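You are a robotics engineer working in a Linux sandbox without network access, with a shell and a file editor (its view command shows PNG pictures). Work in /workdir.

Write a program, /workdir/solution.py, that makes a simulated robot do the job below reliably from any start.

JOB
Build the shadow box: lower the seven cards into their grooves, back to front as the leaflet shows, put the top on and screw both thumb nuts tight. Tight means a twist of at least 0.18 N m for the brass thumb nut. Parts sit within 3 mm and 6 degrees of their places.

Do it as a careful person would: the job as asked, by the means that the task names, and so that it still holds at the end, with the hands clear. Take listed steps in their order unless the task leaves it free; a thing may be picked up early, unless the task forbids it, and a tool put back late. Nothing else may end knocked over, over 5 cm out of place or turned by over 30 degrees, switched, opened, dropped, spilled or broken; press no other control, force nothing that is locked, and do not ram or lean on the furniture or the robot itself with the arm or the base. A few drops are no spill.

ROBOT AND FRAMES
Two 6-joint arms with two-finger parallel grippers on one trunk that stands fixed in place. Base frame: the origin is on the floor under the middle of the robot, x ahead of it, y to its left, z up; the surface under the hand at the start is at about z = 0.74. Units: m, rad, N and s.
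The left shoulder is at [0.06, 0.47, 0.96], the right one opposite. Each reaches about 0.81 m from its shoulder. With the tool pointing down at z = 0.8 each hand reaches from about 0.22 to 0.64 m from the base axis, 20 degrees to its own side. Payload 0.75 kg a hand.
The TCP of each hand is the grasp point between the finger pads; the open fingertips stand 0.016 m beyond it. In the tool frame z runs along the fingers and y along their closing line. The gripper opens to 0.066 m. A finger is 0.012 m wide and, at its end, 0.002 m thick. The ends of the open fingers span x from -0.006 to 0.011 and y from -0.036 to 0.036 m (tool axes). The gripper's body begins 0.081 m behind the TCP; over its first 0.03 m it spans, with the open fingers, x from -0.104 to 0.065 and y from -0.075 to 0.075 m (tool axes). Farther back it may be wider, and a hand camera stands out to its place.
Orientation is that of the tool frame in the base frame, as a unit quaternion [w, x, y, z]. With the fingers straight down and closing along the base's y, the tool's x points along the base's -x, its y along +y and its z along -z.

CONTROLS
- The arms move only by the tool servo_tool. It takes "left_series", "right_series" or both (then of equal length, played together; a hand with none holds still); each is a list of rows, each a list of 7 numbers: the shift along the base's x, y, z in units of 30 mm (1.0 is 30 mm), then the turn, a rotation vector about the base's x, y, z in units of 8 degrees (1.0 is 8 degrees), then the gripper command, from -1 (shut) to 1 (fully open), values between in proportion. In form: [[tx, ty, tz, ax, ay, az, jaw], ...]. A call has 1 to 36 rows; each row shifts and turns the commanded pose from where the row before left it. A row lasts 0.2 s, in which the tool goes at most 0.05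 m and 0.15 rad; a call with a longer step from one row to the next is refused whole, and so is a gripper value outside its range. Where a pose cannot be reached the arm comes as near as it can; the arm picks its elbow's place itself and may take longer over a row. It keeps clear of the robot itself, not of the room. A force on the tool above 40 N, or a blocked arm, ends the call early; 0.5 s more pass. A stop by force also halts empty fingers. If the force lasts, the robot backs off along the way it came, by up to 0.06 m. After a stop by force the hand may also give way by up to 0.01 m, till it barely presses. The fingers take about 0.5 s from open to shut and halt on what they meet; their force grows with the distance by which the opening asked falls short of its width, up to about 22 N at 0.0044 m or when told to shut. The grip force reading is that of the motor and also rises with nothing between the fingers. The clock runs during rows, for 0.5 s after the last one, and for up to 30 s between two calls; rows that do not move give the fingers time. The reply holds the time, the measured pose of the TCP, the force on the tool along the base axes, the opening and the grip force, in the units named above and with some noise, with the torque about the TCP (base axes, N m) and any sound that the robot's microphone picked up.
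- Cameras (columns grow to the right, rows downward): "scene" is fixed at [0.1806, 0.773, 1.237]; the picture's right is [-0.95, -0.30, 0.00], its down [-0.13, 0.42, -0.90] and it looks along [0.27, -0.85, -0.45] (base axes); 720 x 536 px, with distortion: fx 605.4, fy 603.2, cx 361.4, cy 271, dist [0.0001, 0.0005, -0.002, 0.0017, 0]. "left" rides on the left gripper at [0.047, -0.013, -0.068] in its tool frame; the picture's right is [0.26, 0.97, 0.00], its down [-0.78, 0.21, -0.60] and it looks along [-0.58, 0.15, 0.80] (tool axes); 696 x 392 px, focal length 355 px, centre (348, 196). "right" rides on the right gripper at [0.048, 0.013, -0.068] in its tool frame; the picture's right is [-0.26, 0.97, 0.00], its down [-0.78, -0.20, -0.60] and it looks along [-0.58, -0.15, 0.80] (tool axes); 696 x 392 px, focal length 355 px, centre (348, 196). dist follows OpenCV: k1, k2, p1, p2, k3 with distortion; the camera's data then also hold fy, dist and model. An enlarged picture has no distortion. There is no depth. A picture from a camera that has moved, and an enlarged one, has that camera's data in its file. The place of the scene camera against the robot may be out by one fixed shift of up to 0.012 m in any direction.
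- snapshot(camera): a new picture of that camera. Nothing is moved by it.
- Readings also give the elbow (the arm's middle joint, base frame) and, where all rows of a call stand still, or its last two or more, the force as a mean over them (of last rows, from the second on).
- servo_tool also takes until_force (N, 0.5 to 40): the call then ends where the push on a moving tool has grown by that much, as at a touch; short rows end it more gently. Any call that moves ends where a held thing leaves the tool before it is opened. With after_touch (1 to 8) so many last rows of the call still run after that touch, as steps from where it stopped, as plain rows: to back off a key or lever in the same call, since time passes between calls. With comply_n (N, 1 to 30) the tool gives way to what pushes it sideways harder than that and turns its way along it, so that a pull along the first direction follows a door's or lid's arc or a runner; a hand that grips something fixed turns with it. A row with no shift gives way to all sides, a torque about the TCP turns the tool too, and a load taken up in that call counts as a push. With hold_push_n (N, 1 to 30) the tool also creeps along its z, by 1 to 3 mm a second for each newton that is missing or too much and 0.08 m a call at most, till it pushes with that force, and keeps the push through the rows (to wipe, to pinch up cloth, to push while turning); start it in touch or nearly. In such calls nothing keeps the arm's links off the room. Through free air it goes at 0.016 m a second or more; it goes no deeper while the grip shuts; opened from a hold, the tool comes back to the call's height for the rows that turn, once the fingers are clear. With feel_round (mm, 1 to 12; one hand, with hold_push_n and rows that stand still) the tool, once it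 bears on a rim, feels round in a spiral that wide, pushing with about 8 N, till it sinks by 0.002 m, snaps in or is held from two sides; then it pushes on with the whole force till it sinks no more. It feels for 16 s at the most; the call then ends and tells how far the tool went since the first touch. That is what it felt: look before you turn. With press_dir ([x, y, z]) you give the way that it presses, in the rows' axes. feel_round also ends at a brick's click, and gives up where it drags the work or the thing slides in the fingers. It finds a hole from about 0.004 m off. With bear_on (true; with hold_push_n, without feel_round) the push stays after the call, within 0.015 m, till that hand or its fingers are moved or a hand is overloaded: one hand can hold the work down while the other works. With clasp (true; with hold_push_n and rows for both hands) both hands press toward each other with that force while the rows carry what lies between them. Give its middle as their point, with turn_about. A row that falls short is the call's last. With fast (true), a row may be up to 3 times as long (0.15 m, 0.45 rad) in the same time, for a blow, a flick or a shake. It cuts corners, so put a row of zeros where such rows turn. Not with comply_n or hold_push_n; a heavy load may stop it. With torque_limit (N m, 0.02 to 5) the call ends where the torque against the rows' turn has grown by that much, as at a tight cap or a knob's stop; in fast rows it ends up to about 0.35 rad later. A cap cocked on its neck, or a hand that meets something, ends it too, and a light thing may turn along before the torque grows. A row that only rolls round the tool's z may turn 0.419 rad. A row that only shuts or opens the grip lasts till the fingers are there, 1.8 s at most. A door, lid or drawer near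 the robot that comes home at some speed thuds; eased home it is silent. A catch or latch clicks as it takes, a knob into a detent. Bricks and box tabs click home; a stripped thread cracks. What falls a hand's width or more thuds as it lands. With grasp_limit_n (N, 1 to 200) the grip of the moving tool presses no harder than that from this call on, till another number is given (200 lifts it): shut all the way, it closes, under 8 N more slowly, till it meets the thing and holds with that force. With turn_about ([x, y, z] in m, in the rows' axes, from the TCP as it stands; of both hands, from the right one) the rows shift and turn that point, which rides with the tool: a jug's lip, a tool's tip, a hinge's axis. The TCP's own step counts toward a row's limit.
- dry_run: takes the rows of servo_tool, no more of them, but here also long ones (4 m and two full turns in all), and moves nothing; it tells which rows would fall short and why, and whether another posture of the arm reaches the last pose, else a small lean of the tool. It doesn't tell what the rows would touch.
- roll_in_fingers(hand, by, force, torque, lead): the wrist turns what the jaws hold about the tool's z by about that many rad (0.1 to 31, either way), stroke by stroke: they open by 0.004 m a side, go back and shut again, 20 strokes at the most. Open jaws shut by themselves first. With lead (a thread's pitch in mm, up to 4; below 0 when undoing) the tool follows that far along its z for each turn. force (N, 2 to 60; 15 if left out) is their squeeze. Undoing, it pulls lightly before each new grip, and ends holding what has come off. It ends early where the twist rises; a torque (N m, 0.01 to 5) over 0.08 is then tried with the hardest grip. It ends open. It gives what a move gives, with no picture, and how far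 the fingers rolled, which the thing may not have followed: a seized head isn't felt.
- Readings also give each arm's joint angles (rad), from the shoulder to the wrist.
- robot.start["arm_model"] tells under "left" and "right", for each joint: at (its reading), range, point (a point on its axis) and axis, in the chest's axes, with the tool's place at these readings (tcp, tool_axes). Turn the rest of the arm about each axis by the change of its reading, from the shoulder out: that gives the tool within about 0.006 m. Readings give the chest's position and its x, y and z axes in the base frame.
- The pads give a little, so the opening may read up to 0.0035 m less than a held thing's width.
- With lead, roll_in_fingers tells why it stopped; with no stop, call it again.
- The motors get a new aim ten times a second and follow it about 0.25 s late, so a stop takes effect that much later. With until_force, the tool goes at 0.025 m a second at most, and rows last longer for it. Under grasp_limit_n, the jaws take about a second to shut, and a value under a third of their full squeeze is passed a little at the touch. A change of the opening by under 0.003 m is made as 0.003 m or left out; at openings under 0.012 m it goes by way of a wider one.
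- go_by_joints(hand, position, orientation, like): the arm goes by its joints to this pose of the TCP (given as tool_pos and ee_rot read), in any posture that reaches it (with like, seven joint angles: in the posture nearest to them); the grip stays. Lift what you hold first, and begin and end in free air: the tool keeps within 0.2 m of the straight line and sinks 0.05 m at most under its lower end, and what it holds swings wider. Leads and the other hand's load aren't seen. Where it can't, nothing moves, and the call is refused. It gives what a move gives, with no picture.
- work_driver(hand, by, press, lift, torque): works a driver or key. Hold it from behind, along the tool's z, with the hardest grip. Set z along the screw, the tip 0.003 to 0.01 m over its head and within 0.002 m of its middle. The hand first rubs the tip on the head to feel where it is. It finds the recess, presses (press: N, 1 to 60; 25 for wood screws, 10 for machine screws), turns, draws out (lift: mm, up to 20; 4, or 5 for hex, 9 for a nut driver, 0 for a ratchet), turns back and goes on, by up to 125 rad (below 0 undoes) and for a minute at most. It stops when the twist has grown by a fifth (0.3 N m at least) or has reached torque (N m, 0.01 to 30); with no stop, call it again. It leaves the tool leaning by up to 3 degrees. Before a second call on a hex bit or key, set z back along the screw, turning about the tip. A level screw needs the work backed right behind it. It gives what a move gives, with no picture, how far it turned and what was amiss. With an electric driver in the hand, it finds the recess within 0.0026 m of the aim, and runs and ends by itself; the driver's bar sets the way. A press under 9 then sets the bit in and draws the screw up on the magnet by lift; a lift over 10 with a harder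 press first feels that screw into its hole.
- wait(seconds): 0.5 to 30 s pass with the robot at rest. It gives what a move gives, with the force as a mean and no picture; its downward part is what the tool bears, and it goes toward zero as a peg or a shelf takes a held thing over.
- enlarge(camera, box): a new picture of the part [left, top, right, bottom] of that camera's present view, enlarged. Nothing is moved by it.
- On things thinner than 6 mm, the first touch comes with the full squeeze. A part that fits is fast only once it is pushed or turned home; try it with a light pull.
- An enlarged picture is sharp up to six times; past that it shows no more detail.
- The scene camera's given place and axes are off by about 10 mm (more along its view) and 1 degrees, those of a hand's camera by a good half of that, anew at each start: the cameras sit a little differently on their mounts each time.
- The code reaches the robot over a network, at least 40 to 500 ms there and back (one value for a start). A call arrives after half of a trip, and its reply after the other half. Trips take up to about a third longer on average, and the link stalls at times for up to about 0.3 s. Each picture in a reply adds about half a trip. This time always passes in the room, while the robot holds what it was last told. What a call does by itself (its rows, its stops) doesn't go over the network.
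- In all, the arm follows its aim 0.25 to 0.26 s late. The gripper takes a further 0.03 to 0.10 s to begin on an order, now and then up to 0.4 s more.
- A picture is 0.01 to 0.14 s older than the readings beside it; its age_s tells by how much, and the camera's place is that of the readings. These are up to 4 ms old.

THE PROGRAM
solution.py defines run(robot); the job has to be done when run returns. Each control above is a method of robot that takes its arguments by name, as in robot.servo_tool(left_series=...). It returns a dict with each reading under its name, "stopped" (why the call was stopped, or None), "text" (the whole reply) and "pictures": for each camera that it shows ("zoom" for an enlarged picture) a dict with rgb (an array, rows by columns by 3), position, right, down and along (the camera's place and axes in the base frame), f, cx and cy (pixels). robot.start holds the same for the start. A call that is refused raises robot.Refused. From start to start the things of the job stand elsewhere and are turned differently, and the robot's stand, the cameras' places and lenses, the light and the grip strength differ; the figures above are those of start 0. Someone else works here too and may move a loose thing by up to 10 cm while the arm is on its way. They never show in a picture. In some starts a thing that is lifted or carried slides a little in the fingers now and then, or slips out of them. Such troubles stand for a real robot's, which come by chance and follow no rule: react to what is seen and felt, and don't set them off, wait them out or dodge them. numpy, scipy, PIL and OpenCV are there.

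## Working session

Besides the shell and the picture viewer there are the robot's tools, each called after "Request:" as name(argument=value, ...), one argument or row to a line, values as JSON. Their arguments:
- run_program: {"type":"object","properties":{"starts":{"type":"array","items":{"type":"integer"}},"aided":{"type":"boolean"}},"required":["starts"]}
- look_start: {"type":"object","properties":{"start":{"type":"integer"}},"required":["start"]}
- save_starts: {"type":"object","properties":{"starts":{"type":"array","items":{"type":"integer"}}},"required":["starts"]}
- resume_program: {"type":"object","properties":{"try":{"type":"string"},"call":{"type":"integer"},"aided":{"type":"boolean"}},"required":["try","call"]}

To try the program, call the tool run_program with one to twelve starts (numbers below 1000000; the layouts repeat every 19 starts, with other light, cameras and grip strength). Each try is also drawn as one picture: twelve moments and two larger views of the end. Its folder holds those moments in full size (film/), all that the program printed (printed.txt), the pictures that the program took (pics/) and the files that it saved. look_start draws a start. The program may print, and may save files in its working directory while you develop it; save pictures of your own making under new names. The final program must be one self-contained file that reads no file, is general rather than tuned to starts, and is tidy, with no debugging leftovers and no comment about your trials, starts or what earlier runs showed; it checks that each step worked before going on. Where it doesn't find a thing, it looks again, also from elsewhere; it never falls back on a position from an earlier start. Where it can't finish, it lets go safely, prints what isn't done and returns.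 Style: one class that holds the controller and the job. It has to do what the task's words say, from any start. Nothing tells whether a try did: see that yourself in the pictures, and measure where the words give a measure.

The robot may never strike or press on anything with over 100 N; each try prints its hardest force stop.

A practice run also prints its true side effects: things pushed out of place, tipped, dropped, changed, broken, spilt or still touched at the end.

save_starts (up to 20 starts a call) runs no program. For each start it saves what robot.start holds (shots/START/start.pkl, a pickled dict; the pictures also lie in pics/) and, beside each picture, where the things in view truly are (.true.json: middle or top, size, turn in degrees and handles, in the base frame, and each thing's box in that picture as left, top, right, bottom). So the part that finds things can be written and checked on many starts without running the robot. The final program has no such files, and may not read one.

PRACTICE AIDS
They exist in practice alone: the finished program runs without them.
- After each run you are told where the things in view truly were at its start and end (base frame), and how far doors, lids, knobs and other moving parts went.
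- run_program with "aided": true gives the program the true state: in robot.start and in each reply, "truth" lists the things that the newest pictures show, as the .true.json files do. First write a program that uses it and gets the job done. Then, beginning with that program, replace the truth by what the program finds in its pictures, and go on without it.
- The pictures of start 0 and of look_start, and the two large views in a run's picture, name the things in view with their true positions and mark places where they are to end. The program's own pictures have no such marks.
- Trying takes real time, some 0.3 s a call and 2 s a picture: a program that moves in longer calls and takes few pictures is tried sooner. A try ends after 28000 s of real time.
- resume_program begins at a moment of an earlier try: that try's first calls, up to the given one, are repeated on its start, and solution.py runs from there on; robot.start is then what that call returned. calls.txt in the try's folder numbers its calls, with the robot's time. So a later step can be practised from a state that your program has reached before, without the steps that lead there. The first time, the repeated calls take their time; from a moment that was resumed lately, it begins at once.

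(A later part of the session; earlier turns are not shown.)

```bash
cd /workdir && sed -n 330,720p solution.py
```

```text
    offsets = steps[k + 2] + 0.25 * (a - c) / np.minimum(a - 2 * b + c, -1e-9)
    return np.where(strength > 0, offsets, 1e3), strength


def refine(pic, shape, T, spread, blockers=(), reaches=(8, 5, 3, 2)):
    """Pull the model onto the nearest edges; spread is how far it may shift and turn in its own axes.

    Returns the pose, the share of its edges that were found, and the fit's information matrix.
    """
    start, prior = inv(T), np.diag(np.array(spread, float) ** -2)
    for reach in reaches:
        points, pixels, normals = edge_points(pic, shape, T, 6, reach < 4, blockers)
        if len(points) < 10:
            return T, 0, prior
        offsets, strength = nearby_edges(pic, pixels, normals, reach)
        targets = (pixels * normals).sum(1)[:, None] + offsets
        for width in np.linspace(reach, max(reach / 2, 1.3), 4):
            seen = apply(T, points)
            misses = targets - (project(pic, seen) * normals).sum(1)[:, None]
            weights = np.minimum(strength / 0.05, 1) * np.maximum(1 - (misses / width) ** 2, 0) ** 2
            best = np.arange(len(points)), weights.argmax(1)
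            miss, weight = misses[best], weights[best]
            depth = seen[:, 2:]
            pull = pic["f"] / depth * np.c_[normals, -(normals * seen[:, :2] / depth).sum(1)] @ T[:3, :3]
            J = np.c_[pull, np.cross(points, pull)] / width
            information = J.T @ (J * weight[:, None]) + prior
            T = T @ twist(np.linalg.solve(information, J.T @ (weight * miss) / width - prior @ untwist(start @ T)))
    return T, weight.mean(), information


def edge_maps(pic):
    """For twelve directions, a coarse map of how well the picture's edges agree with it."""
    if "maps" not in pic:
        tone = pic["paint"] if "paint" in pic else np.log(pic["tone"] + 25)
        gx, gy = (np.atleast_3d(cv2.Sobel(tone, cv2.CV_32F, *d, scale=1 / 8)) for d in ((1, 0), (0, 1)))
        xx, yy, xy = (cv2.blur(v.mean(2), (3, 3)) for v in (gx * gx, gy * gy, gx * gy))
        size = np.hypot(xx - yy, 2 * xy) + 1e-9
        strong = np.minimum(np.sqrt(size) / 0.03, 1)
        pic["maps"] = []
        for angle in np.arange(12, dtype=np.float32) * np.float32(np.pi / 6):
            agree = strong * np.maximum(((xx - yy) * np.cos(angle) + 2 * xy * np.sin(angle)) / size, 0) ** 4
            agree = cv2.GaussianBlur(cv2.dilate(agree, np.ones((CELL + 1, CELL + 1))), (0, 0), CELL / 2)[::CELL, ::CELL]
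            pic["maps"].append(agree - 0.6 * cv2.GaussianBlur(agree, (0, 0), 6))
    return pic["maps"]


def fit(pic, shape, guesses, radius, spread, blockers=(), slide=False, reaches=(8, 5, 3, 2), likeliest=4):
    """Move each guess over the picture by up to radius pixels and refine the likeliest ones.

    A guess is moved by turning it about the camera or, with slide, by shifting it.
    """
    n = int(radius / CELL) + 1
    maps = [np.pad(m, n + 1) for m in edge_maps(pic)]
    found = []
    for T in guesses:
        points, pixels, normals = edge_points(pic, shape, T, 3 * CELL, False, blockers)
        if len(points) < 10:
            continue
        directions = np.round(np.arctan2(normals[:, 1], normals[:, 0]) / np.pi * 12).astype(int) % 12
        cells = np.round(pixels / CELL).astype(int) + 1
        votes = sum(maps[d][v:v + 2 * n + 1, u:u + 2 * n + 1] for (u, v), d in zip(cells, directions))
        move = (np.array(np.unravel_index(votes.argmax(), votes.shape))[::-1] - n) * CELL
        ray = np.r_[pixels.mean(0) - [pic["cx"], pic["cy"]], pic["f"]]
        if slide:
            moved = shift(*move / pic["f"] / np.mean(1 / apply(T, points)[:, 2]))
        else:
            moved = pose(axes=rotmat(np.cross(unit(ray), unit(ray + [*move, 0]))))
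        found.append((votes.max() / len(points), moved @ T))
    found.sort(key=lambda item: -item[0])
    fits = [refine(pic, shape, T, spread, blockers, reaches) for _, T in found[:likeliest]]
    return max(fits, key=lambda item: item[1], default=(None, 0, None))


def fit_held(pic, shape, T, slips, *arguments, **options):
    """Fit a held thing at T and, unless that matches well, also after each of the slips that it may have made."""
    found = fit(pic, shape, [T], *arguments, **options)
    if found[1] < 0.85:
        slipped = fit(pic, shape, [T @ slip for slip in slips], *arguments, likeliest=13, **options)
        found = max(found, slipped, key=lambda item: item[1])
    return found[:2]


def soften(image):
    return cv2.GaussianBlur(np.float32(image), (0, 0), 0.8)


def variant(pic, **changes):
    return {**{key: value for key, value in pic.items() if key != "maps"}, **changes}


def painted(pic, colour):
    """The picture with a map of where it has that colour."""
    low, high = np.float32(PAINTS[colour]).T.copy()
    hsv = cv2.cvtColor(pic["tone"] / pic["white"], cv2.COLOR_RGB2HSV)
    return variant(pic, paint=soften((cv2.inRange(hsv, low, high) > 0) & pic["clear"]))


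def silhouette(pic, shape, T, grow=0):
    mask = np.zeros(pic["rgb"].shape[:2], np.uint8)
    for hull in shape["hulls"]:
        corners = apply(T, hull)
        if corners[:, 2].min() > 0.002:
            cv2.fillConvexPoly(mask, cv2.convexHull(np.int32(project(pic, corners) * 8)), 1, shift=3)
    return cv2.dilate(mask, np.ones((2 * grow + 1, 2 * grow + 1))) > 0


def painted_share(pic, shape, T):
    """How much of the shape has the picture's paint, where a share of two thirds counts as all."""
    inside = pic["paint"][silhouette(pic, shape, T) & pic["clear"]]
    return min(1.5 * inside.mean(), 1) if inside.size else 0


class ShadowBox:
    """The controller of both arms and the job."""

    def __init__(self, robot):
        self.robot = robot
        self.state = robot.start
        self.arms, self.mounts = {}, {}
        chest = pose(self.state["chest position"], Rotation.from_matrix(np.transpose(self.state["chest axes"])).as_matrix())
        for hand in SIDE:
            given = self.state["arm_model"][hand]
            axes = Rotation.from_matrix(np.transpose(given["tool_axes"])).as_matrix()
            self.arms[hand] = dict(zero=np.array(given["at"])[JOINTS], tool=chest @ pose(given["tcp"], axes),
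                                   axes=unit(np.array(given["axis"])[JOINTS]) @ chest[:3, :3].T,
                                   points=apply(chest, np.array(given["point"])[JOINTS]))
            self.mounts[hand] = inv(self.reading(hand)) @ self.stated_camera(self.state["pictures"][hand])
        self.lenses, self.eyes, self.whites = self.state["pictures"], dict(self.mounts), {}
        self.offsets = {hand: np.zeros(6) for hand in SIDE}
        self.slack = {hand: np.zeros(6) for hand in SIDE}
        self.jaws = {hand: OPEN for hand in SIDE}
        self.spindles = {hand: self.reading(hand)[:3, 2] for hand in SIDE}
        self.floor = 0.745
        self.frame, self.home, self.rim = None, None, None
        self.solids, self.shape = frame_solids(), FRAME
        self.places, self.taken, self.vacated = {}, {}, []
        self.again = False

    # The arms

    def call(self, name, **arguments):
        try:
            reply = getattr(self.robot, name)(**arguments)
        except self.robot.Refused as refusal:
            raise Trouble(f"the robot refuses: {refusal}") from refusal
        if "left_tool_pos" in reply:
            self.state = reply
        return reply

    def reading(self, hand):
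        w, x, y, z = self.state[hand + "_ee_rot"]
        return pose(self.state[hand + "_tool_pos"], Rotation.from_quat([x, y, z, w]).as_matrix())

    def angles(self, hand):
        """The joint readings, sharpened by the tool's reading."""
        return inverse(self.arms[hand], self.reading(hand), np.array(self.state[hand + "_joint angles"])[JOINTS])

    def tool(self, hand):
        """Where the tool truly is."""
        return forward(self.arms[hand], self.angles(hand) + self.offsets[hand])[0]

    def stretch(self, hand, T):
        """The distance from the shoulder to the wrist with the tool at T."""
        arm = self.arms[hand]
        return norm(apply(T @ inv(arm["tool"]), arm["points"][4]) - arm["points"][1])

    def is_awkward(self, hand, T):
        """Whether T is out of reach, hangs the gripper's body lower than the fingers, or would make the wrist flip."""
        yaw, *lean = tool_angles(T) / DEG
        if self.stretch(hand, T) > REACH + 0.008 or norm(lean) > 47 or not -150 < SIDE[hand] * yaw < 125:
            return True
        *_, swing, bend, _ = inverse(self.arms[hand], T, self.angles(hand))
        return abs(swing) > 2.2 or not 0.3 < bend < 2.1

    def play(self, hand, steps, **options):
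        """Send steps of shift and turn. Returns why the arm was stopped, if it was."""
        jaw = 2 * self.jaws[hand] / OPEN - 1
        rows = [[*(step[:3] / 0.03).tolist(), *(step[3:] / (8 * DEG)).tolist(), jaw] for step in steps]
        for step in steps:
            self.spindles[hand] = rotmat(step[3:]) @ self.spindles[hand]
        for first in range(0, len(rows), 36):
            stopped = self.call("servo_tool", **{hand + "_series": rows[first:first + 36]}, **options)["stopped"]
            if stopped:
                return stopped
        return None

    def move(self, hand, *goals, pace=0.03, jaw=None, pressing=False):
        """Go straight through the goals; each joint's friction is overcome by leading it.

        What a pressing move falls short by is taken back at the start of the next one.
        """
        arm, offsets = self.arms[hand], self.offsets[hand]
        if jaw is not None:
            self.jaws[hand] = jaw
        path = [self.tool(hand)]
        for goal in goals:
            path += between(path[-1], goal, pace)
        angles, lead = self.angles(hand), 0.0
        aims = [angles + self.slack[hand]]
        for T in path[1:] + path[-1:]:
            before, angles = angles, inverse(arm, T, angles + offsets) - offsets
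            stiction = np.array([2.5, 7 + 31 * self.stretch(hand, T), 6, 2, 4, 2.5]) / 1000
            lead = np.clip(lead + np.clip(20 * (angles - before), -stiction, stiction), -stiction, stiction)
            aims.append(angles + lead)
        aims = [forward(arm, aim)[0] for aim in aims + [angles]]
        steps = [np.r_[b[:3, 3] - a[:3, 3], rotvec(b[:3, :3] @ a[:3, :3].T)] for a, b in zip(aims, aims[1:])]
        stopped = self.play(hand, steps)
        self.slack[hand] = (angles - self.angles(hand)) * (pressing and not stopped)
        if hand in self.taken and self.is_empty(hand):
            raise Trouble("it has slipped out of the fingers")
        if stopped:
            raise Trouble(stopped)

    def miss(self, hand, goal):
        """How far the tool is from the goal: the distance, and the angle."""
        error = untwist(inv(goal) @ self.tool(hand))
        return norm(error[:3]), norm(error[3:])

    def settle(self, hand, goal, within=1.2 * MM, tries=4):
        for _ in range(tries):
            distance, angle = self.miss(hand, goal)
            if distance < within and angle < 8 * within:
                break
            way = unit((goal - self.tool(hand))[:3, 3])
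            self.move(hand, goal, pace=0.015)
            if distance > 0.009 and (goal - self.tool(hand))[:3, 3] @ way > max(0.7 * distance, 0.009):
                raise Trouble("something is in the hand's way")

    def reachable(self, hand, T):
        """T, drawn in toward the shoulder as far as needed."""
        inward = unit((self.arms[hand]["points"][1] - T[:3, 3]) * [1, 1, 0])
        while self.stretch(hand, T) > REACH and T[0, 3] > 0.1:
            T = pose(2 * MM * inward) @ T
        return T

    def rise(self, hand, by, pace=0.02):
        self.move(hand, self.reachable(hand, shift(z=by) @ self.tool(hand)), pace=pace)

    def travel(self, hand, goal, clear=0.17):
        """Go to the goal by way of a height at which the hand clears everything on the tray."""
        way = [shift(z=self.floor + clear - T[2, 3]) @ T for T in (self.tool(hand), goal) if T[2, 3] < self.floor + clear]
        self.move(hand, *[self.reachable(hand, T) for T in way + [goal]])

    def carry(self, hand, goal):
        """Lift what the hand has taken to the goal's height, and go there."""
        self.rise(hand, 0.025, pace=0.012)
        self.rise(hand, goal[2, 3] - self.tool(hand)[2, 3], pace=0.03)
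        self.move(hand, goal)

    def line_up(self, hand, goal, points, within):
        """Go to the goal till those points of the tool's frame are within that much of their places, in x and y."""
        for _ in range(7):
            self.move(hand, goal, pace=0.012)
            off = np.abs(apply(self.tool(hand) - goal, points))[:, :2]
            if (off < within).all():
                break
        if off.max() > 8 * MM:
            raise Trouble("the arm cannot line it up")

    def park(self, hand, y):
        self.travel(hand, tool_pose([0.3, y, 1.0], 0))

    def grip(self, hand, opening, **options):
        self.jaws[hand] = opening
        self.play(hand, np.zeros((1, 6)), **options)
        return self.state[hand + "_opening"]

    def is_empty(self, hand):
        return self.state[hand + "_opening"] < 0.4 * MM

    def grasp(self, hand, grip, opening, width):
        """Come down to the grip's pose with that opening, and shut the jaws on a thing of that width."""
        self.move(hand, shift(z=0.02) @ grip, jaw=opening)
        self.settle(hand, shift(z=0.02) @ grip, 2.5 * MM)
        self.move(hand, grip, pace=0.012)
        self.settle(hand, grip, 1.5 * MM)
        if abs(self.grip(hand, 0) + 1.5 * MM - width) > 4 * MM or self.is_empty(hand):
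            raise Trouble("the fingers missed it")
        self.taken[hand] = self.tool(hand)

    def release(self, hand, opening):
        self.grip(hand, opening)
        self.taken.pop(hand, None)
        self.rise(hand, 0.05)
        self.jaws[hand] = OPEN

    # The cameras

    @staticmethod
    def stated_camera(picture):
        axes = np.transpose([picture[key] for key in ("right", "down", "along")])
        return pose(picture["position"], Rotation.from_matrix(axes).as_matrix())

    def viewpoint(self, hand, target, azimuth, dip, distance):
        """The tool pose from which the hand's camera looks at the target."""
        eye = self.mounts[hand]
        along = np.array([np.cos(azimuth) * np.cos(dip), np.sin(azimuth) * np.cos(dip), -np.sin(dip)])
        across = np.array([-np.sin(azimuth), np.cos(azimuth), 0])
        own_along = eye[:3, 2]
        own_across = unit(np.array([0, 1, 0]) - own_along * own_along[1])
        own_axes = [own_along, own_across, np.cross(own_along, own_across)]
        axes = np.transpose([along, across, np.cross(along, across)]) @ own_axes
        return pose(target - distance * along - axes @ eye[:3, 3], axes)

    def look(self, hand, target=None, zoom=1):
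        """A picture by the hand's camera, enlarged round the target if one is given."""
        if target is None:
            given = self.call("snapshot", camera=hand)["pictures"][hand]
            turned = np.eye(4)
        else:
            whole = self.lenses[hand]
            size = np.array(whole["rgb"].shape[1::-1])
            half = size / zoom / 2
            middle = project(whole, apply(inv(self.tool(hand) @ self.eyes[hand]), target))
            middle = np.clip(middle, half, size - half)
            box = [int(v) for v in np.round(np.r_[middle - half, middle + half])]
            given = self.call("enlarge", camera=hand, box=box)["pictures"]["zoom"]
            turned = pose(axes=(inv(self.reading(hand) @ self.mounts[hand]) @ self.stated_camera(given))[:3, :3])
        pic = {key: given[key] for key in ("rgb", "f", "cx", "cy")}
        pic.update(hand=hand, angles=self.angles(hand), opening=self.state[hand + "_opening"], turned=turned)
        return self.develop(pic)

    def develop(self, pic):
        hand = pic["hand"]
        fingers = finger_model(pic["opening"], whole=True)
        pic["clear"] = ~silhouette(pic, fingers, inv(self.eyes[hand] @ pic["turned"]), 3)
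        pic["tone"] = soften(pic["rgb"])
        if hand not in self.whites:
            colours = pic["tone"][pic["clear"]]
            bright = colours.max(1)
            grey = (bright > 0.6 * np.percentile(bright, 90)) & (np.ptp(colours, axis=1) < 0.2 * bright)
            self.whites[hand] = np.median(colours[grey] if grey.sum() > 100 else colours, axis=0)
        pic["white"] = self.whites[hand]
        return pic

    def camera(self, pic):
        hand = pic["hand"]
        return forward(self.arms[hand], pic["angles"] + self.offsets[hand])[0] @ self.eyes[hand] @ pic["turned"]

    def view(self, hand, target, azimuth, dip, distance, zoom=1):
        """Go and look at the target; the azimuth counts toward the side of the other hand, which makes room."""
        goal = self.viewpoint(hand, target, -SIDE[hand] * azimuth * DEG, dip * DEG, distance)
        if SIDE[hand] * apply(goal - self.tool(OTHER[hand]), PALM)[1] < 0.2:
            self.park(OTHER[hand], goal[1, 3] - SIDE[hand] * 0.28)
        self.travel(hand, goal)
        return self.look(hand, target if zoom > 1 else None, zoom)

    # Finding things

    def find_eye(self, pic):
        """The camera's place on its hand, from the outlines of the open fingers."""
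        hand = pic["hand"]
        bright = pic["rgb"].max(2, keepdims=True).repeat(3, 2)
        whole = variant(pic, clear=np.ones_like(pic["clear"]))
        fingers, spread = finger_model(pic["opening"]), [0.01] * 3 + [0.006] * 3
        guesses = [shift(x, y, z) @ inv(self.mounts[hand] @ pic["turned"]) for z in np.linspace(-0.016, 0.016, 9)
                   for x in np.linspace(-0.012, 0.012, 5) for y in np.linspace(-0.012, 0.012, 5)]
        T, _, _ = fit(variant(whole, tone=soften(np.clip(bright, 50, 125))), fingers, guesses, 21, spread,
                      slide=True, reaches=(10, 8, 5, 4))
        T, quality, _ = refine(variant(whole, tone=soften(bright)), fingers, T, spread, reaches=(3, 2))
        return quality, inv(pic["turned"] @ T)

    def on_plane(self, pic, pixel, height):
        """The point at that height over the tray's floor that the pixel shows."""
        camera = self.camera(pic)
        ray = camera[:3, :3] @ [pixel[0] - pic["cx"], pixel[1] - pic["cy"], pic["f"]]
        return camera[:3, 3] + ray * (self.floor + height - camera[2, 3]) / min(ray[2], -1e-6)

    def patches(self, pic, height, least):
        """Where the picture's paint lies on the table in patches of at least that area, largest first."""
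        joined = cv2.morphologyEx(np.uint8(pic["paint"] > 0.5), cv2.MORPH_CLOSE, np.ones((5, 5)))
        _, _, stats, middles = cv2.connectedComponentsWithStats(joined)
        found = []
        for area, pixel in zip(stats[1:, cv2.CC_STAT_AREA], middles[1:]):
            if area > 20:
                point = self.on_plane(pic, pixel, height)
                area *= (norm(point - self.camera(pic)[:3, 3]) / pic["f"]) ** 2
                if area > least and 0.15 < point[0] < 0.78 and abs(point[1]) < 0.65:
                    found.append((area, point - [0, 0, height]))
        return [point for _, point in sorted(found, key=lambda item: -item[0])[:4]]

    def fit_standing(self, pic, shape, guesses, within, spread, blockers=()):
        """Fit a thing that stands at the guesses' height, up to within from them. Returns its pose and the quality."""
        camera = self.camera(pic)
        back = inv(camera)
        middle = (shape["a"].max(0) + shape["a"].min(0)) / 2
        for radius in (within, 0.006):
            radius *= pic["f"] / norm(apply(back @ guesses[0], middle))
            T, quality, _ = fit(pic, shape, [back @ guess for guess in guesses], min(radius, 150), spread, blockers)
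            if T is None:
                return None, 0
```

```bash
cd /workdir && sed -n 720,1100p solution.py
```

```text
                return None, 0
            found = camera @ T
            height = guesses[0][2, 3] + middle[2] - self.floor
            guesses = [level(self.on_plane(pic, project(pic, apply(T, middle)), height) - middle, yaw_of(found))]
        return found, quality * self.share_in_view(pic, shape, T)

    @staticmethod
    def share_in_view(pic, shape, T):
        wide = variant(pic, cx=pic["cx"] + 500, cy=pic["cy"] + 500, clear=np.pad(np.ones_like(pic["clear"]), 500, "edge"))
        return len(edge_points(pic, shape, T, 6, False)[0]) / max(len(edge_points(wide, shape, T, 6, False)[0]), 1)

    def tilt_into_place(self, pic, T, quality, blockers=()):
        """Fit the frame anew from tilted starts while that helps, since a poor fit may rest on the wrong edges."""
        while 0.2 < quality < 0.72:
            middle = apply(T, [0, 0, 0.05])
            guesses = [pose(middle * farther) @ pivot(middle, np.array(turn) * DEG) @ T
                       for farther in (-0.03, 0, 0.03) for turn in product((-3, 0, 3), repeat=3)]
            tilted, share, _ = fit(pic, self.shape, guesses, 0.02 * pic["f"], ROUGH, blockers, likeliest=6)
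            if share < quality + 0.02:
                break
            T, quality = tilted, share
        return T, quality

    def spot_frame(self, pic):
        """The frame's pose in the camera's frame and the quality, with nothing known of its place."""
        best = (None, 0)
        for point in self.patches(painted(pic, "oak"), 0.05, 0.005):
            guesses = []
            for yaw in np.arange(-30, 31, 10) * DEG:
                T = inv(self.camera(pic)) @ level(point, yaw)
                middle = apply(T, [0, 0, 0.05])
                guesses += [pose(middle * farther, rotmat(unit(middle) * roll * DEG)) @ T
                            for roll in (-4, 0, 4) for farther in np.linspace(-0.12, 0.12, 7)]
            T, quality, _ = fit(pic, self.shape, guesses, 0.08 * pic["f"], ROUGH)
            if quality > best[1] and self.share_in_view(pic, self.shape, T) > 0.6:
                best = (T, quality)
        return self.tilt_into_place(pic, *best)

    def sight_frame(self, pic, blockers=()):
        """The frame's pose in the camera's frame and the quality, sought ever wider round where it was last seen."""
        expected = inv(self.camera(pic)) @ self.frame
        middle, steps = apply(expected, [0, 0, 0.05]), sorted(np.linspace(-0.1, 0.1, 7), key=abs)
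        misjudged = [pose(middle * 0.6 * step, rotmat(unit(middle) * roll * DEG)) @ expected
                     for step in steps for roll in (-3, 0, 3)]
        moved = [[expected @ level([x, y, 0], yaw * DEG) for y in steps for yaw in range(-30, 31, 5)] for x in steps]
        best = (None, 0)
        for guesses, radius in [([expected], 0.03), (misjudged, 0.08)] + [(row, 0.07) for row in moved]:
            T, quality, _ = fit(pic, self.shape, guesses, radius * pic["f"], ROUGH, blockers)
            if quality > best[1] and self.share_in_view(pic, self.shape, T) > 0.3:
                best = refine(pic, self.shape, T, ROUGH, blockers)[:2]
            if best[1] > 0.6:
                break
        return self.tilt_into_place(pic, *best, blockers)

    def holders(self):
        return [self.places[colour] for colour in CARDS if colour in self.places]

    def spot(self, pic, part, on_box=False):
        """The pose and the quality of the best match for a loose part in the picture, on the table or on the box."""
        back, under = inv(self.camera(pic)), np.array([0, 0, NUT_SEAT * on_box])
        if not on_box:
            pic = variant(pic, clear=pic["clear"] & ~silhouette(pic, BULK, back @ self.frame))
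        if part in CARDS:
            pic = painted(pic, part)
            spread = [0.01, 0.01, 0.002, 0.005, 0.02, 0.05]
            found = [self.fit_standing(pic, CARD, [level(point, yaw) for yaw in np.arange(-84, 85, 6) * DEG], 0.05, spread)
                     for point in self.patches(pic, 0.04, 0.0005)]
        elif part == "nut":
            brass, spread = painted(pic, "brass"), [0.01, 0.01, 0.001, 0.003, 0.003, 0.01]
            points = [point + under for point in self.patches(brass, under[2] + 0.01, 0.0001)]
            points += [point + [0, 0, HOLDER_HEIGHT] for point in self.patches(brass, HOLDER_HEIGHT + 0.01, 0.0001)
                       if any((np.abs(apply(inv(holder), point)[:2]) < [0.013, 0.04]).all() for holder in self.holders())]
            found = [self.fit_standing(pic, NUT, [level(point, 0)], 0.01, spread) for point in points]
            for point in points:
                guesses = [back @ pose(point) @ lie for lie in FALLEN]
                T, quality, _ = fit(pic, NUT, guesses, 0.02 * pic["f"], [0.002] * 3 + [0.05] * 3, slide=True, likeliest=50)
                if quality:
                    found.append((inv(back) @ T, 0.9 * quality * self.share_in_view(pic, NUT, T)))
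            found = [(T, quality * painted_share(brass, NUT, back @ T)) for T, quality in found
                     if quality and norm((apply(self.frame, STUDS) - apply(T, NUT_MIDDLE))[:, :2], axis=1).min() > 0.012]
        else:
            oak, found = painted(pic, "oak"), []
            for point in self.patches(oak, under[2] + 0.015, 0.002):
                guesses = [back @ level(point + under + [0, 0, 0.009], yaw) for yaw in np.arange(0, 180, 6) * DEG]
                T, quality, _ = fit(pic, TOP, guesses, 0.12 * pic["f"], ROUGH, reaches=(12, 8, 5, 3, 2))
                if quality:
                    found.append((inv(back) @ T, quality * self.share_in_view(pic, TOP, T) * painted_share(oak, TOP, T)))
        found = [(T, quality) for T, quality in found if quality and not (on_box and norm((T - self.frame)[:2, 3]) > 0.09)]
        return max(found, key=lambda item: item[1], default=(None, 0))

    def examine_nut(self, hand, nut):
        """The nut's pose and the quality from an enlarged picture, which shows at which of its ends the collar is."""
        pic = self.look(hand, apply(nut, NUT_MIDDLE), 4)
        nut, quality = self.spot(pic, "nut", on_box=nut[2, 3] > self.floor + 0.07)

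        def evidence(place):
            T, share, _ = refine(pic, NUT, inv(self.camera(pic)) @ place, [0.003] * 3 + [0.03] * 3, reaches=(5, 3, 2))
            return (share - 0.25) * len(edge_points(pic, NUT, T, 6)[0])

        return (max(nut, nut @ OVERTURNED, key=evidence), quality) if quality else (None, 0)

    def nearer_hand(self, point):
        return "left" if point[1] > self.frame[1, 3] else "right"

    def find(self, part):
        """Look for a loose part: on the box if it may have fallen there, where it was last seen, then all over."""
        views = [(apply(self.frame, [0, 0, NUT_SEAT]), 0)] if self.again and part not in CARDS else []
        views += [(self.places[part][:3, 3], 0)] if part in self.places else []
        views += [(self.home[:3, 3] + [x, side * y, 0], azimuth) for x, y, azimuth in LOOKOUTS for side in (1, -1)]
        for target, azimuth in views:
            for within in (0.05, 0.1):
                pic = self.view(self.nearer_hand(target), target + [0, 0, 0.03], azimuth, 60, 0.31)
                T, quality = self.spot(pic, part, on_box=target[2] > self.floor + 0.07)
                if part == "nut" and quality > 0.15:
                    T, quality = self.examine_nut(pic["hand"], T)
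                if quality < 0.25:
                    break
                if quality > (0.55 if part == "top" else 0.45) and norm((T[:3, 3] - target)[:2]) < within:
                    self.places[part] = T
                    return T
                target = T[:3, 3]
        raise Trouble("it is nowhere to be seen")

    def calibrate(self, sightings, eyes):
        """Fit the joint offsets, the cameras' places and the frame's pose to the sightings. Returns each one's miss."""
        corners = np.array([[x, y, z] for x in (-0.039, 0.039) for y in (-0.074, 0.074) for z in (0, WALL_TOP)])
        first = self.camera(sightings[0][0]) @ sightings[0][1]
        start = np.r_[first[:2, 3], self.floor, yaw_of(first), np.zeros(24)]
        spread = np.r_[1, 1, 0.005, 1, ([0.012, 0.007, 0.012, 0.035, 0.035, 0.045] + [0.0005] * 3 + [0.003] * 3) * 2]

        def adopt(values):
            self.frame, self.floor = level(values[:3], values[3]), values[2]
            for hand, own in zip(SIDE, values[4:].reshape(2, 12)):
                self.offsets[hand], self.eyes[hand] = own[:6], eyes[hand] @ twist(own[6:])

        def misses(values):
            adopt(values)
            apart = [(project(pic, apply(inv(self.camera(pic)) @ self.frame, corners))
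                      - project(pic, apply(T, corners))) / pic["f"] for pic, T in sightings]
            return np.r_[np.ravel(apart) / 0.002, (values - start) / spread]

        result = least_squares(misses, start, x_scale=0.01, loss="soft_l1")
        adopt(result.x)
        return norm(result.fun[:-len(start)].reshape(len(sightings), -1), axis=1) / 4

    def seek_frame(self):
        """Look from place to place till the frame shows. Returns the pictures that show it, each with its pose there."""
        for x, y in ((0.47, -0.02), (0.53, 0.08), (0.53, -0.12), (0.38, 0.08), (0.38, -0.12)):
            pics = [self.view(hand, np.array([x, y, 0.77]), 30, 50, 0.38) for hand in SIDE]
            spotted = [(pic, *self.spot_frame(pic)) for pic in pics]
            sightings = [(pic, T) for pic, T, quality in spotted if quality > 0.5]
            for pic, T in sightings:
                self.frame = self.camera(pic) @ T
                return sightings
        raise Trouble("the frame is nowhere to be seen")

    def survey(self):
        """Look over the table, find the frame and calibrate the arms on it."""
        pics = []
        for hand, side in SIDE.items():
            for azimuth in (0, 25, -25):
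                pic = self.view(hand, np.array([0.47, side * 0.26 - 0.02, 0.77]), azimuth, 55, 0.38)
                quality, eye = self.find_eye(pic)
                if quality > 0.75:
                    break
            else:
                raise Trouble(f"the {hand} camera does not show its fingers")
            self.eyes[hand] = eye
            pics.append(self.develop(pic))
        sightings, eyes = self.seek_frame(), dict(self.eyes)
        self.calibrate(sightings, eyes)
        for hand in SIDE:
            for azimuth, dip in ((10, 40), (65, 30), (35, 35), (25, 55), (50, 45)):
                pic = self.view(hand, apply(self.frame, [0, 0, 0.055]), azimuth, dip, 0.28, 1.3)
                T, quality = self.sight_frame(pic)
                if quality > 0.5:
                    sightings.append((pic, T))
                if sum(seen["hand"] == hand for seen, _ in sightings) == 3:
                    break
        misses = self.calibrate(sightings, eyes)
        if misses.max() > 0.7 and len(sightings) > 5:
            del sightings[misses.argmax()]
            misses = self.calibrate(sightings, eyes)
        if len(misses) < 5 or misses.max() > 1.2:
            raise Trouble("the pictures of the frame do not agree")
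        self.home = self.frame
        self.rim = self.find_rim(pics + [pic for pic, _ in sightings])
        nearer = [self.view(hand, apply(self.frame, [0.01, side * 0.19, 0.05]), 8, 52, 0.33) for hand, side in SIDE.items()]
        for part in CARDS + ["top", "nut"]:
            for pic in nearer + pics:
                T, quality = self.spot(pic, part)
                if quality > (0.55 if part == "top" else 0.45):
                    self.places[part] = T
                    break

    def find_rim(self, pics):
        """The x at which the tray's free floor ends in front of the frame."""
        xs = self.frame[0, 3] - np.arange(0.056, 0.25, 0.004)
        points = np.stack(np.broadcast_arrays(xs[:, None], self.frame[1, 3] + np.linspace(-0.09, 0.09, 19), self.floor), 2)
        free = np.zeros(points.shape[:2], bool)
        for pic in pics:
            pixels = project(pic, apply(inv(self.camera(pic)), points))
            free |= sample(np.pad(painted(pic, "tray")["paint"], 1), pixels + 1) > 0.5
        return xs[np.argmin(np.r_[free.mean(1)[:-1] > 0.85, False])]

    # The frame

    @staticmethod
    def pinch(hand, point, yaw, lean):
        """The tool pose that closes along the x axis of that yaw on the point, leaning toward its own side."""
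        axes = rotmat([0, 0, yaw]) @ tool_pose((0, 0, 0), SIDE[hand] * 90 * DEG, (-SIDE[hand] * lean, 0))[:3, :3]
        return pose(point - axes @ FINGERTIP, axes)

    def least_lean(self, hand, points, yaw):
        for lean in np.arange(24, 47, 2) * DEG:
            if all(self.stretch(hand, self.pinch(hand, point, yaw, lean)) < REACH for point in points):
                break
        return lean

    def join(self, solids):
        """Make a part that is in its place a part of the frame's model."""
        self.solids += solids
        self.shape = model(self.solids)

    def watch(self, hand):
        """Bring the hand to where it sees the frame and what is held over it."""
        target = apply(self.frame, [0, 0, 0.118])
        goal = self.reachable(hand, self.viewpoint(hand, target, -SIDE[hand] * 58 * DEG, 28 * DEG, 0.28))
        distance, angle = self.miss(hand, goal)
        if distance > 0.025 or angle > 0.07:
            self.travel(hand, goal)

    def see_with_frame(self, hand, blockers=()):
        """A picture by the other hand, in which the frame is measured anew."""
        self.watch(OTHER[hand])
        pic = self.look(OTHER[hand], apply(self.frame, [0, 0, 0.128]), 1.2)
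        back = inv(self.camera(pic))
        fingers = finger_model(self.state[hand + "_opening"], whole=True)
        pic["clear"] = pic["clear"] & ~silhouette(pic, fingers, back @ self.tool(hand), 3)
        T, quality = self.sight_frame(pic, [(shape, back @ place) for shape, place in blockers])
        if quality < 0.4:
            raise Trouble("the frame is not in sight")
        self.frame = inv(back) @ T
        return pic

    def stud_stretch(self, place):
        """How far the arms must stretch to stand upright over the studs of a frame at that place."""
        return max(self.stretch(hand, tool_pose(apply(place, [0, side * STUD_Y, 0.12]), 0)) for hand, side in SIDE.items())

    def working_place(self):
        """The nearest free place on the tray at which both hands reach their studs from straight above."""
        x, y, _ = self.frame[:3, 3]
        ends = np.array([place[1, 3] for place in self.holders()]) - y
        room = [min([0.03, *(np.abs(ends[side * ends > 0]) - 0.16)]) for side in (-1, 1)]
        places = [level([to_x, to_y, self.floor], 0) for to_x in np.arange(min(self.rim + 0.062, x), x + MM, 0.004)
                  for to_y in y + np.linspace(-room[0], room[1], 13)]
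        return min(places, key=lambda T: 20 * max(self.stud_stretch(T) - 0.562, 0) + norm((T - self.frame)[:2, 3]))

    def carry_frame(self, hand, grip, width, goal):
        """Take the frame with that grip, given in its own axes, and set it down at the goal."""
        self.watch(OTHER[hand])
        for _ in range(3):
            above = shift(z=0.065) @ self.frame @ grip
            self.travel(hand, self.reachable(hand, above))
            self.see_with_frame(hand)
            if norm((self.frame @ grip - above)[:2, 3]) < 0.008:
                break
        self.grasp(hand, self.frame @ grip, 0.04, width)
        del self.taken[hand]
        start, end = self.tool(hand), goal @ grip
        self.move(hand, self.reachable(hand, shift(z=0.01) @ start), pace=0.008)
        self.move(hand, self.reachable(hand, shift(z=0.01) @ end), pace=0.015)
        self.settle(hand, self.reachable(hand, shift(z=0.006) @ end), 4 * MM, 2)
        self.move(hand, self.reachable(hand, shift(z=-0.002) @ end), pace=0.006, pressing=True)
        self.frame = self.tool(hand) @ inv(grip)
        self.release(hand, 0.04)
        self.see_with_frame(hand)
        if norm((self.frame - goal)[:2, 3]) > 0.025:
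            raise Trouble("the frame has not come along")

    def draw_frame_near(self):
        """Carry the empty frame by a side wall to the working place."""
        if self.stud_stretch(self.frame) > 0.575:
            hand = "left" if self.frame[1, 3] > 0 else "right"
            axes = tool_pose((0, 0, 0), 0, (0, -28 * DEG))[:3, :3]
            grip = pose([0, SIDE[hand] * 64.3 * MM, WALL_TOP - 0.016] - axes @ FINGERTIP, axes)
            self.carry_frame(hand, grip, 19.5 * MM, self.working_place())

    def put_box_back(self):
        """Carry the finished box by its knob to where the frame stood."""
        if norm(apply(self.frame - self.home, STUDS)[:, :2], axis=1).max() > 0.027:
            hand = "left" if self.home[1, 3] > 0 else "right"
            held, _ = self.round_grip(hand, KNOB + [0, 0, WALL_TOP], self.frame, [self.home])
            self.carry_frame(hand, inv(held), 21.4 * MM, self.home)

    # The cards

    def take_card(self, hand, colour):
        """Pinch the card in its holder. Returns its pose in the tool's frame."""
        card = self.places[colour]
        top, yaw = apply(card, [0, 0, CARD_HEIGHT]), yaw_of(card)
        over_frame = apply(self.frame, [GROOVES[colour], 0, STUD_TOP + CARD_HEIGHT + 0.03])
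        lean = self.least_lean(hand, [top + [0, 0, 0.02], over_frame], yaw)
        self.travel(hand, self.pinch(hand, top + [0, 0, 0.06], yaw, lean))
        self.move(hand, self.reachable(hand, self.pinch(hand, top + [0, 0, 0.04], yaw, lean)))
        guesses = [level(card[:3, 3], yaw + turn) for turn in np.arange(-12, 13, 3) * DEG]
        pic = painted(self.look(hand), colour)
        seen, quality = self.fit_standing(pic, CARD, guesses, 0.015, [0.01, 0.01, 0.001, 0.003, 0.02, 0.05])
        if quality < 0.1:
            raise Trouble("it is not where it was seen")
        card = level(card[:3, 3], yaw_of(seen)) @ shift(-apply(inv(seen), top)[0])
        self.grasp(hand, self.pinch(hand, apply(card, [0, 0, CARD_HEIGHT - PINCH]), yaw_of(card), lean), 0.024, 2.4 * MM)
        return inv(self.tool(hand)) @ card

    def square_card(self, hand, held, square):
        """Turn the card back square in the fingers by rocking it over its low corner, beside its holder."""
        beside = shift(-0.025) @ self.taken[hand]
        corner = min(CORNERS, key=lambda point: apply(beside @ held, point)[2])
        touch = pose(apply(beside @ (square - held), corner)) @ beside
        self.travel(hand, shift(z=0.05) @ touch, 0.24)
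        self.settle(hand, shift(z=0.03) @ touch, 4 * MM)
        self.move(hand, shift(z=-0.008) @ touch, shift(z=-0.008) @ beside, pace=0.008, pressing=True)

    def measure_card(self, hand, colour, held, spread):
        """Find the frame and the held card in the other hand's picture. Returns the card's pose in the tool's frame."""
        pic = self.see_with_frame(hand, [(CARD, self.tool(hand) @ held)])
        back = inv(self.camera(pic))
        tool, blockers = back @ self.tool(hand), [(FRAME, back @ self.frame)]
        slips = [shift(y=y) @ pivot(np.array([0, 0, CARD_HEIGHT]), [roll * DEG, 0, 0])
                 for y in np.linspace(-0.02, 0.02, 5) for roll in range(-28, 29, 4)]
        T, quality = fit_held(painted(pic, colour), CARD, tool @ held, slips, 0.05 * pic["f"], spread, blockers)
        if quality < 0.5:
            raise Trouble("it is not in the fingers")
        # The picture is least sure of the distance, which the pinch tells as well.
        tip = apply(tool, FINGERTIP)
        return inv(tool) @ pose(tip * 0.5 * apply(inv(T), tip)[0] / (tip @ T[:3, 0])) @ T

    def card_is_home(self, hand, colour):
        """Whether the other hand sees the card's colour end just where its top edge belongs."""
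        seat = shift(GROOVES[colour], 0, GROOVE_FOOT)
        pic = painted(self.see_with_frame(hand, [(CARD, self.frame @ seat)]), colour)
        points = [[(0, y, CARD_HEIGHT + over * MM) for y in np.linspace(-0.04, 0.04, 17)] for over in (-5, -3, 5, 7, 9, 11)]
        share = sample(pic["paint"], project(pic, apply(inv(self.camera(pic)) @ self.frame @ seat, points)))
        if share[:2].mean() - share[2:].mean() < 0.3:
            return False
        self.join([with_edges(card_solid(GROOVES[colour] / MM, GROOVE_FOOT / MM), 0)])
        return True

    def insert_card(self, colour):
        if self.again and self.card_is_home("right", colour):
            return
        if self.again or colour not in self.places:
            self.find(colour)
        hand = self.nearer_hand(self.places[colour][:3, 3])
        self.watch(OTHER[hand])
        held = square = self.take_card(hand, colour)

        def holding_at(height, aside=(0, 0)):
            return self.frame @ shift(GROOVES[colour] + aside[0], aside[1], height) @ inv(held)

        self.carry(hand, holding_at(STUD_TOP + 0.015))
        for aside in SEARCH:
            held = self.measure_card(hand, colour, held, FAIR)
            if self.is_awkward(hand, holding_at(STUD_TOP + 0.008)):
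                self.square_card(hand, held, square)
                held = square
                self.carry(hand, holding_at(STUD_TOP + 0.015))
                continue
            self.settle(hand, holding_at(STUD_TOP + 0.008), 3 * MM)
            self.line_up(hand, holding_at(WALL_TOP + 0.005, aside), apply(held, CORNERS), [1.2 * MM, 2 * MM])
            self.move(hand, holding_at(WALL_TOP - 0.017, aside), pace=0.008, pressing=True)
            held = self.measure_card(hand, colour, held, IN_PLANE)
            off = apply(shift(-GROOVES[colour]) @ inv(self.frame) @ self.tool(hand) @ held, CORNERS) - CORNERS
            if (np.abs(off) < [3.8 * MM, 6 * MM, WALL_TOP - 0.01]).all():
                break
            self.rise(hand, 0.04, pace=0.012)
        else:
            raise Trouble("it does not enter its groove")
        self.move(hand, holding_at(GROOVE_FOOT + PINCH + 0.004), pace=0.012, pressing=True)
        self.release(hand, 0.014)
        if not self.card_is_home(hand, colour):
```

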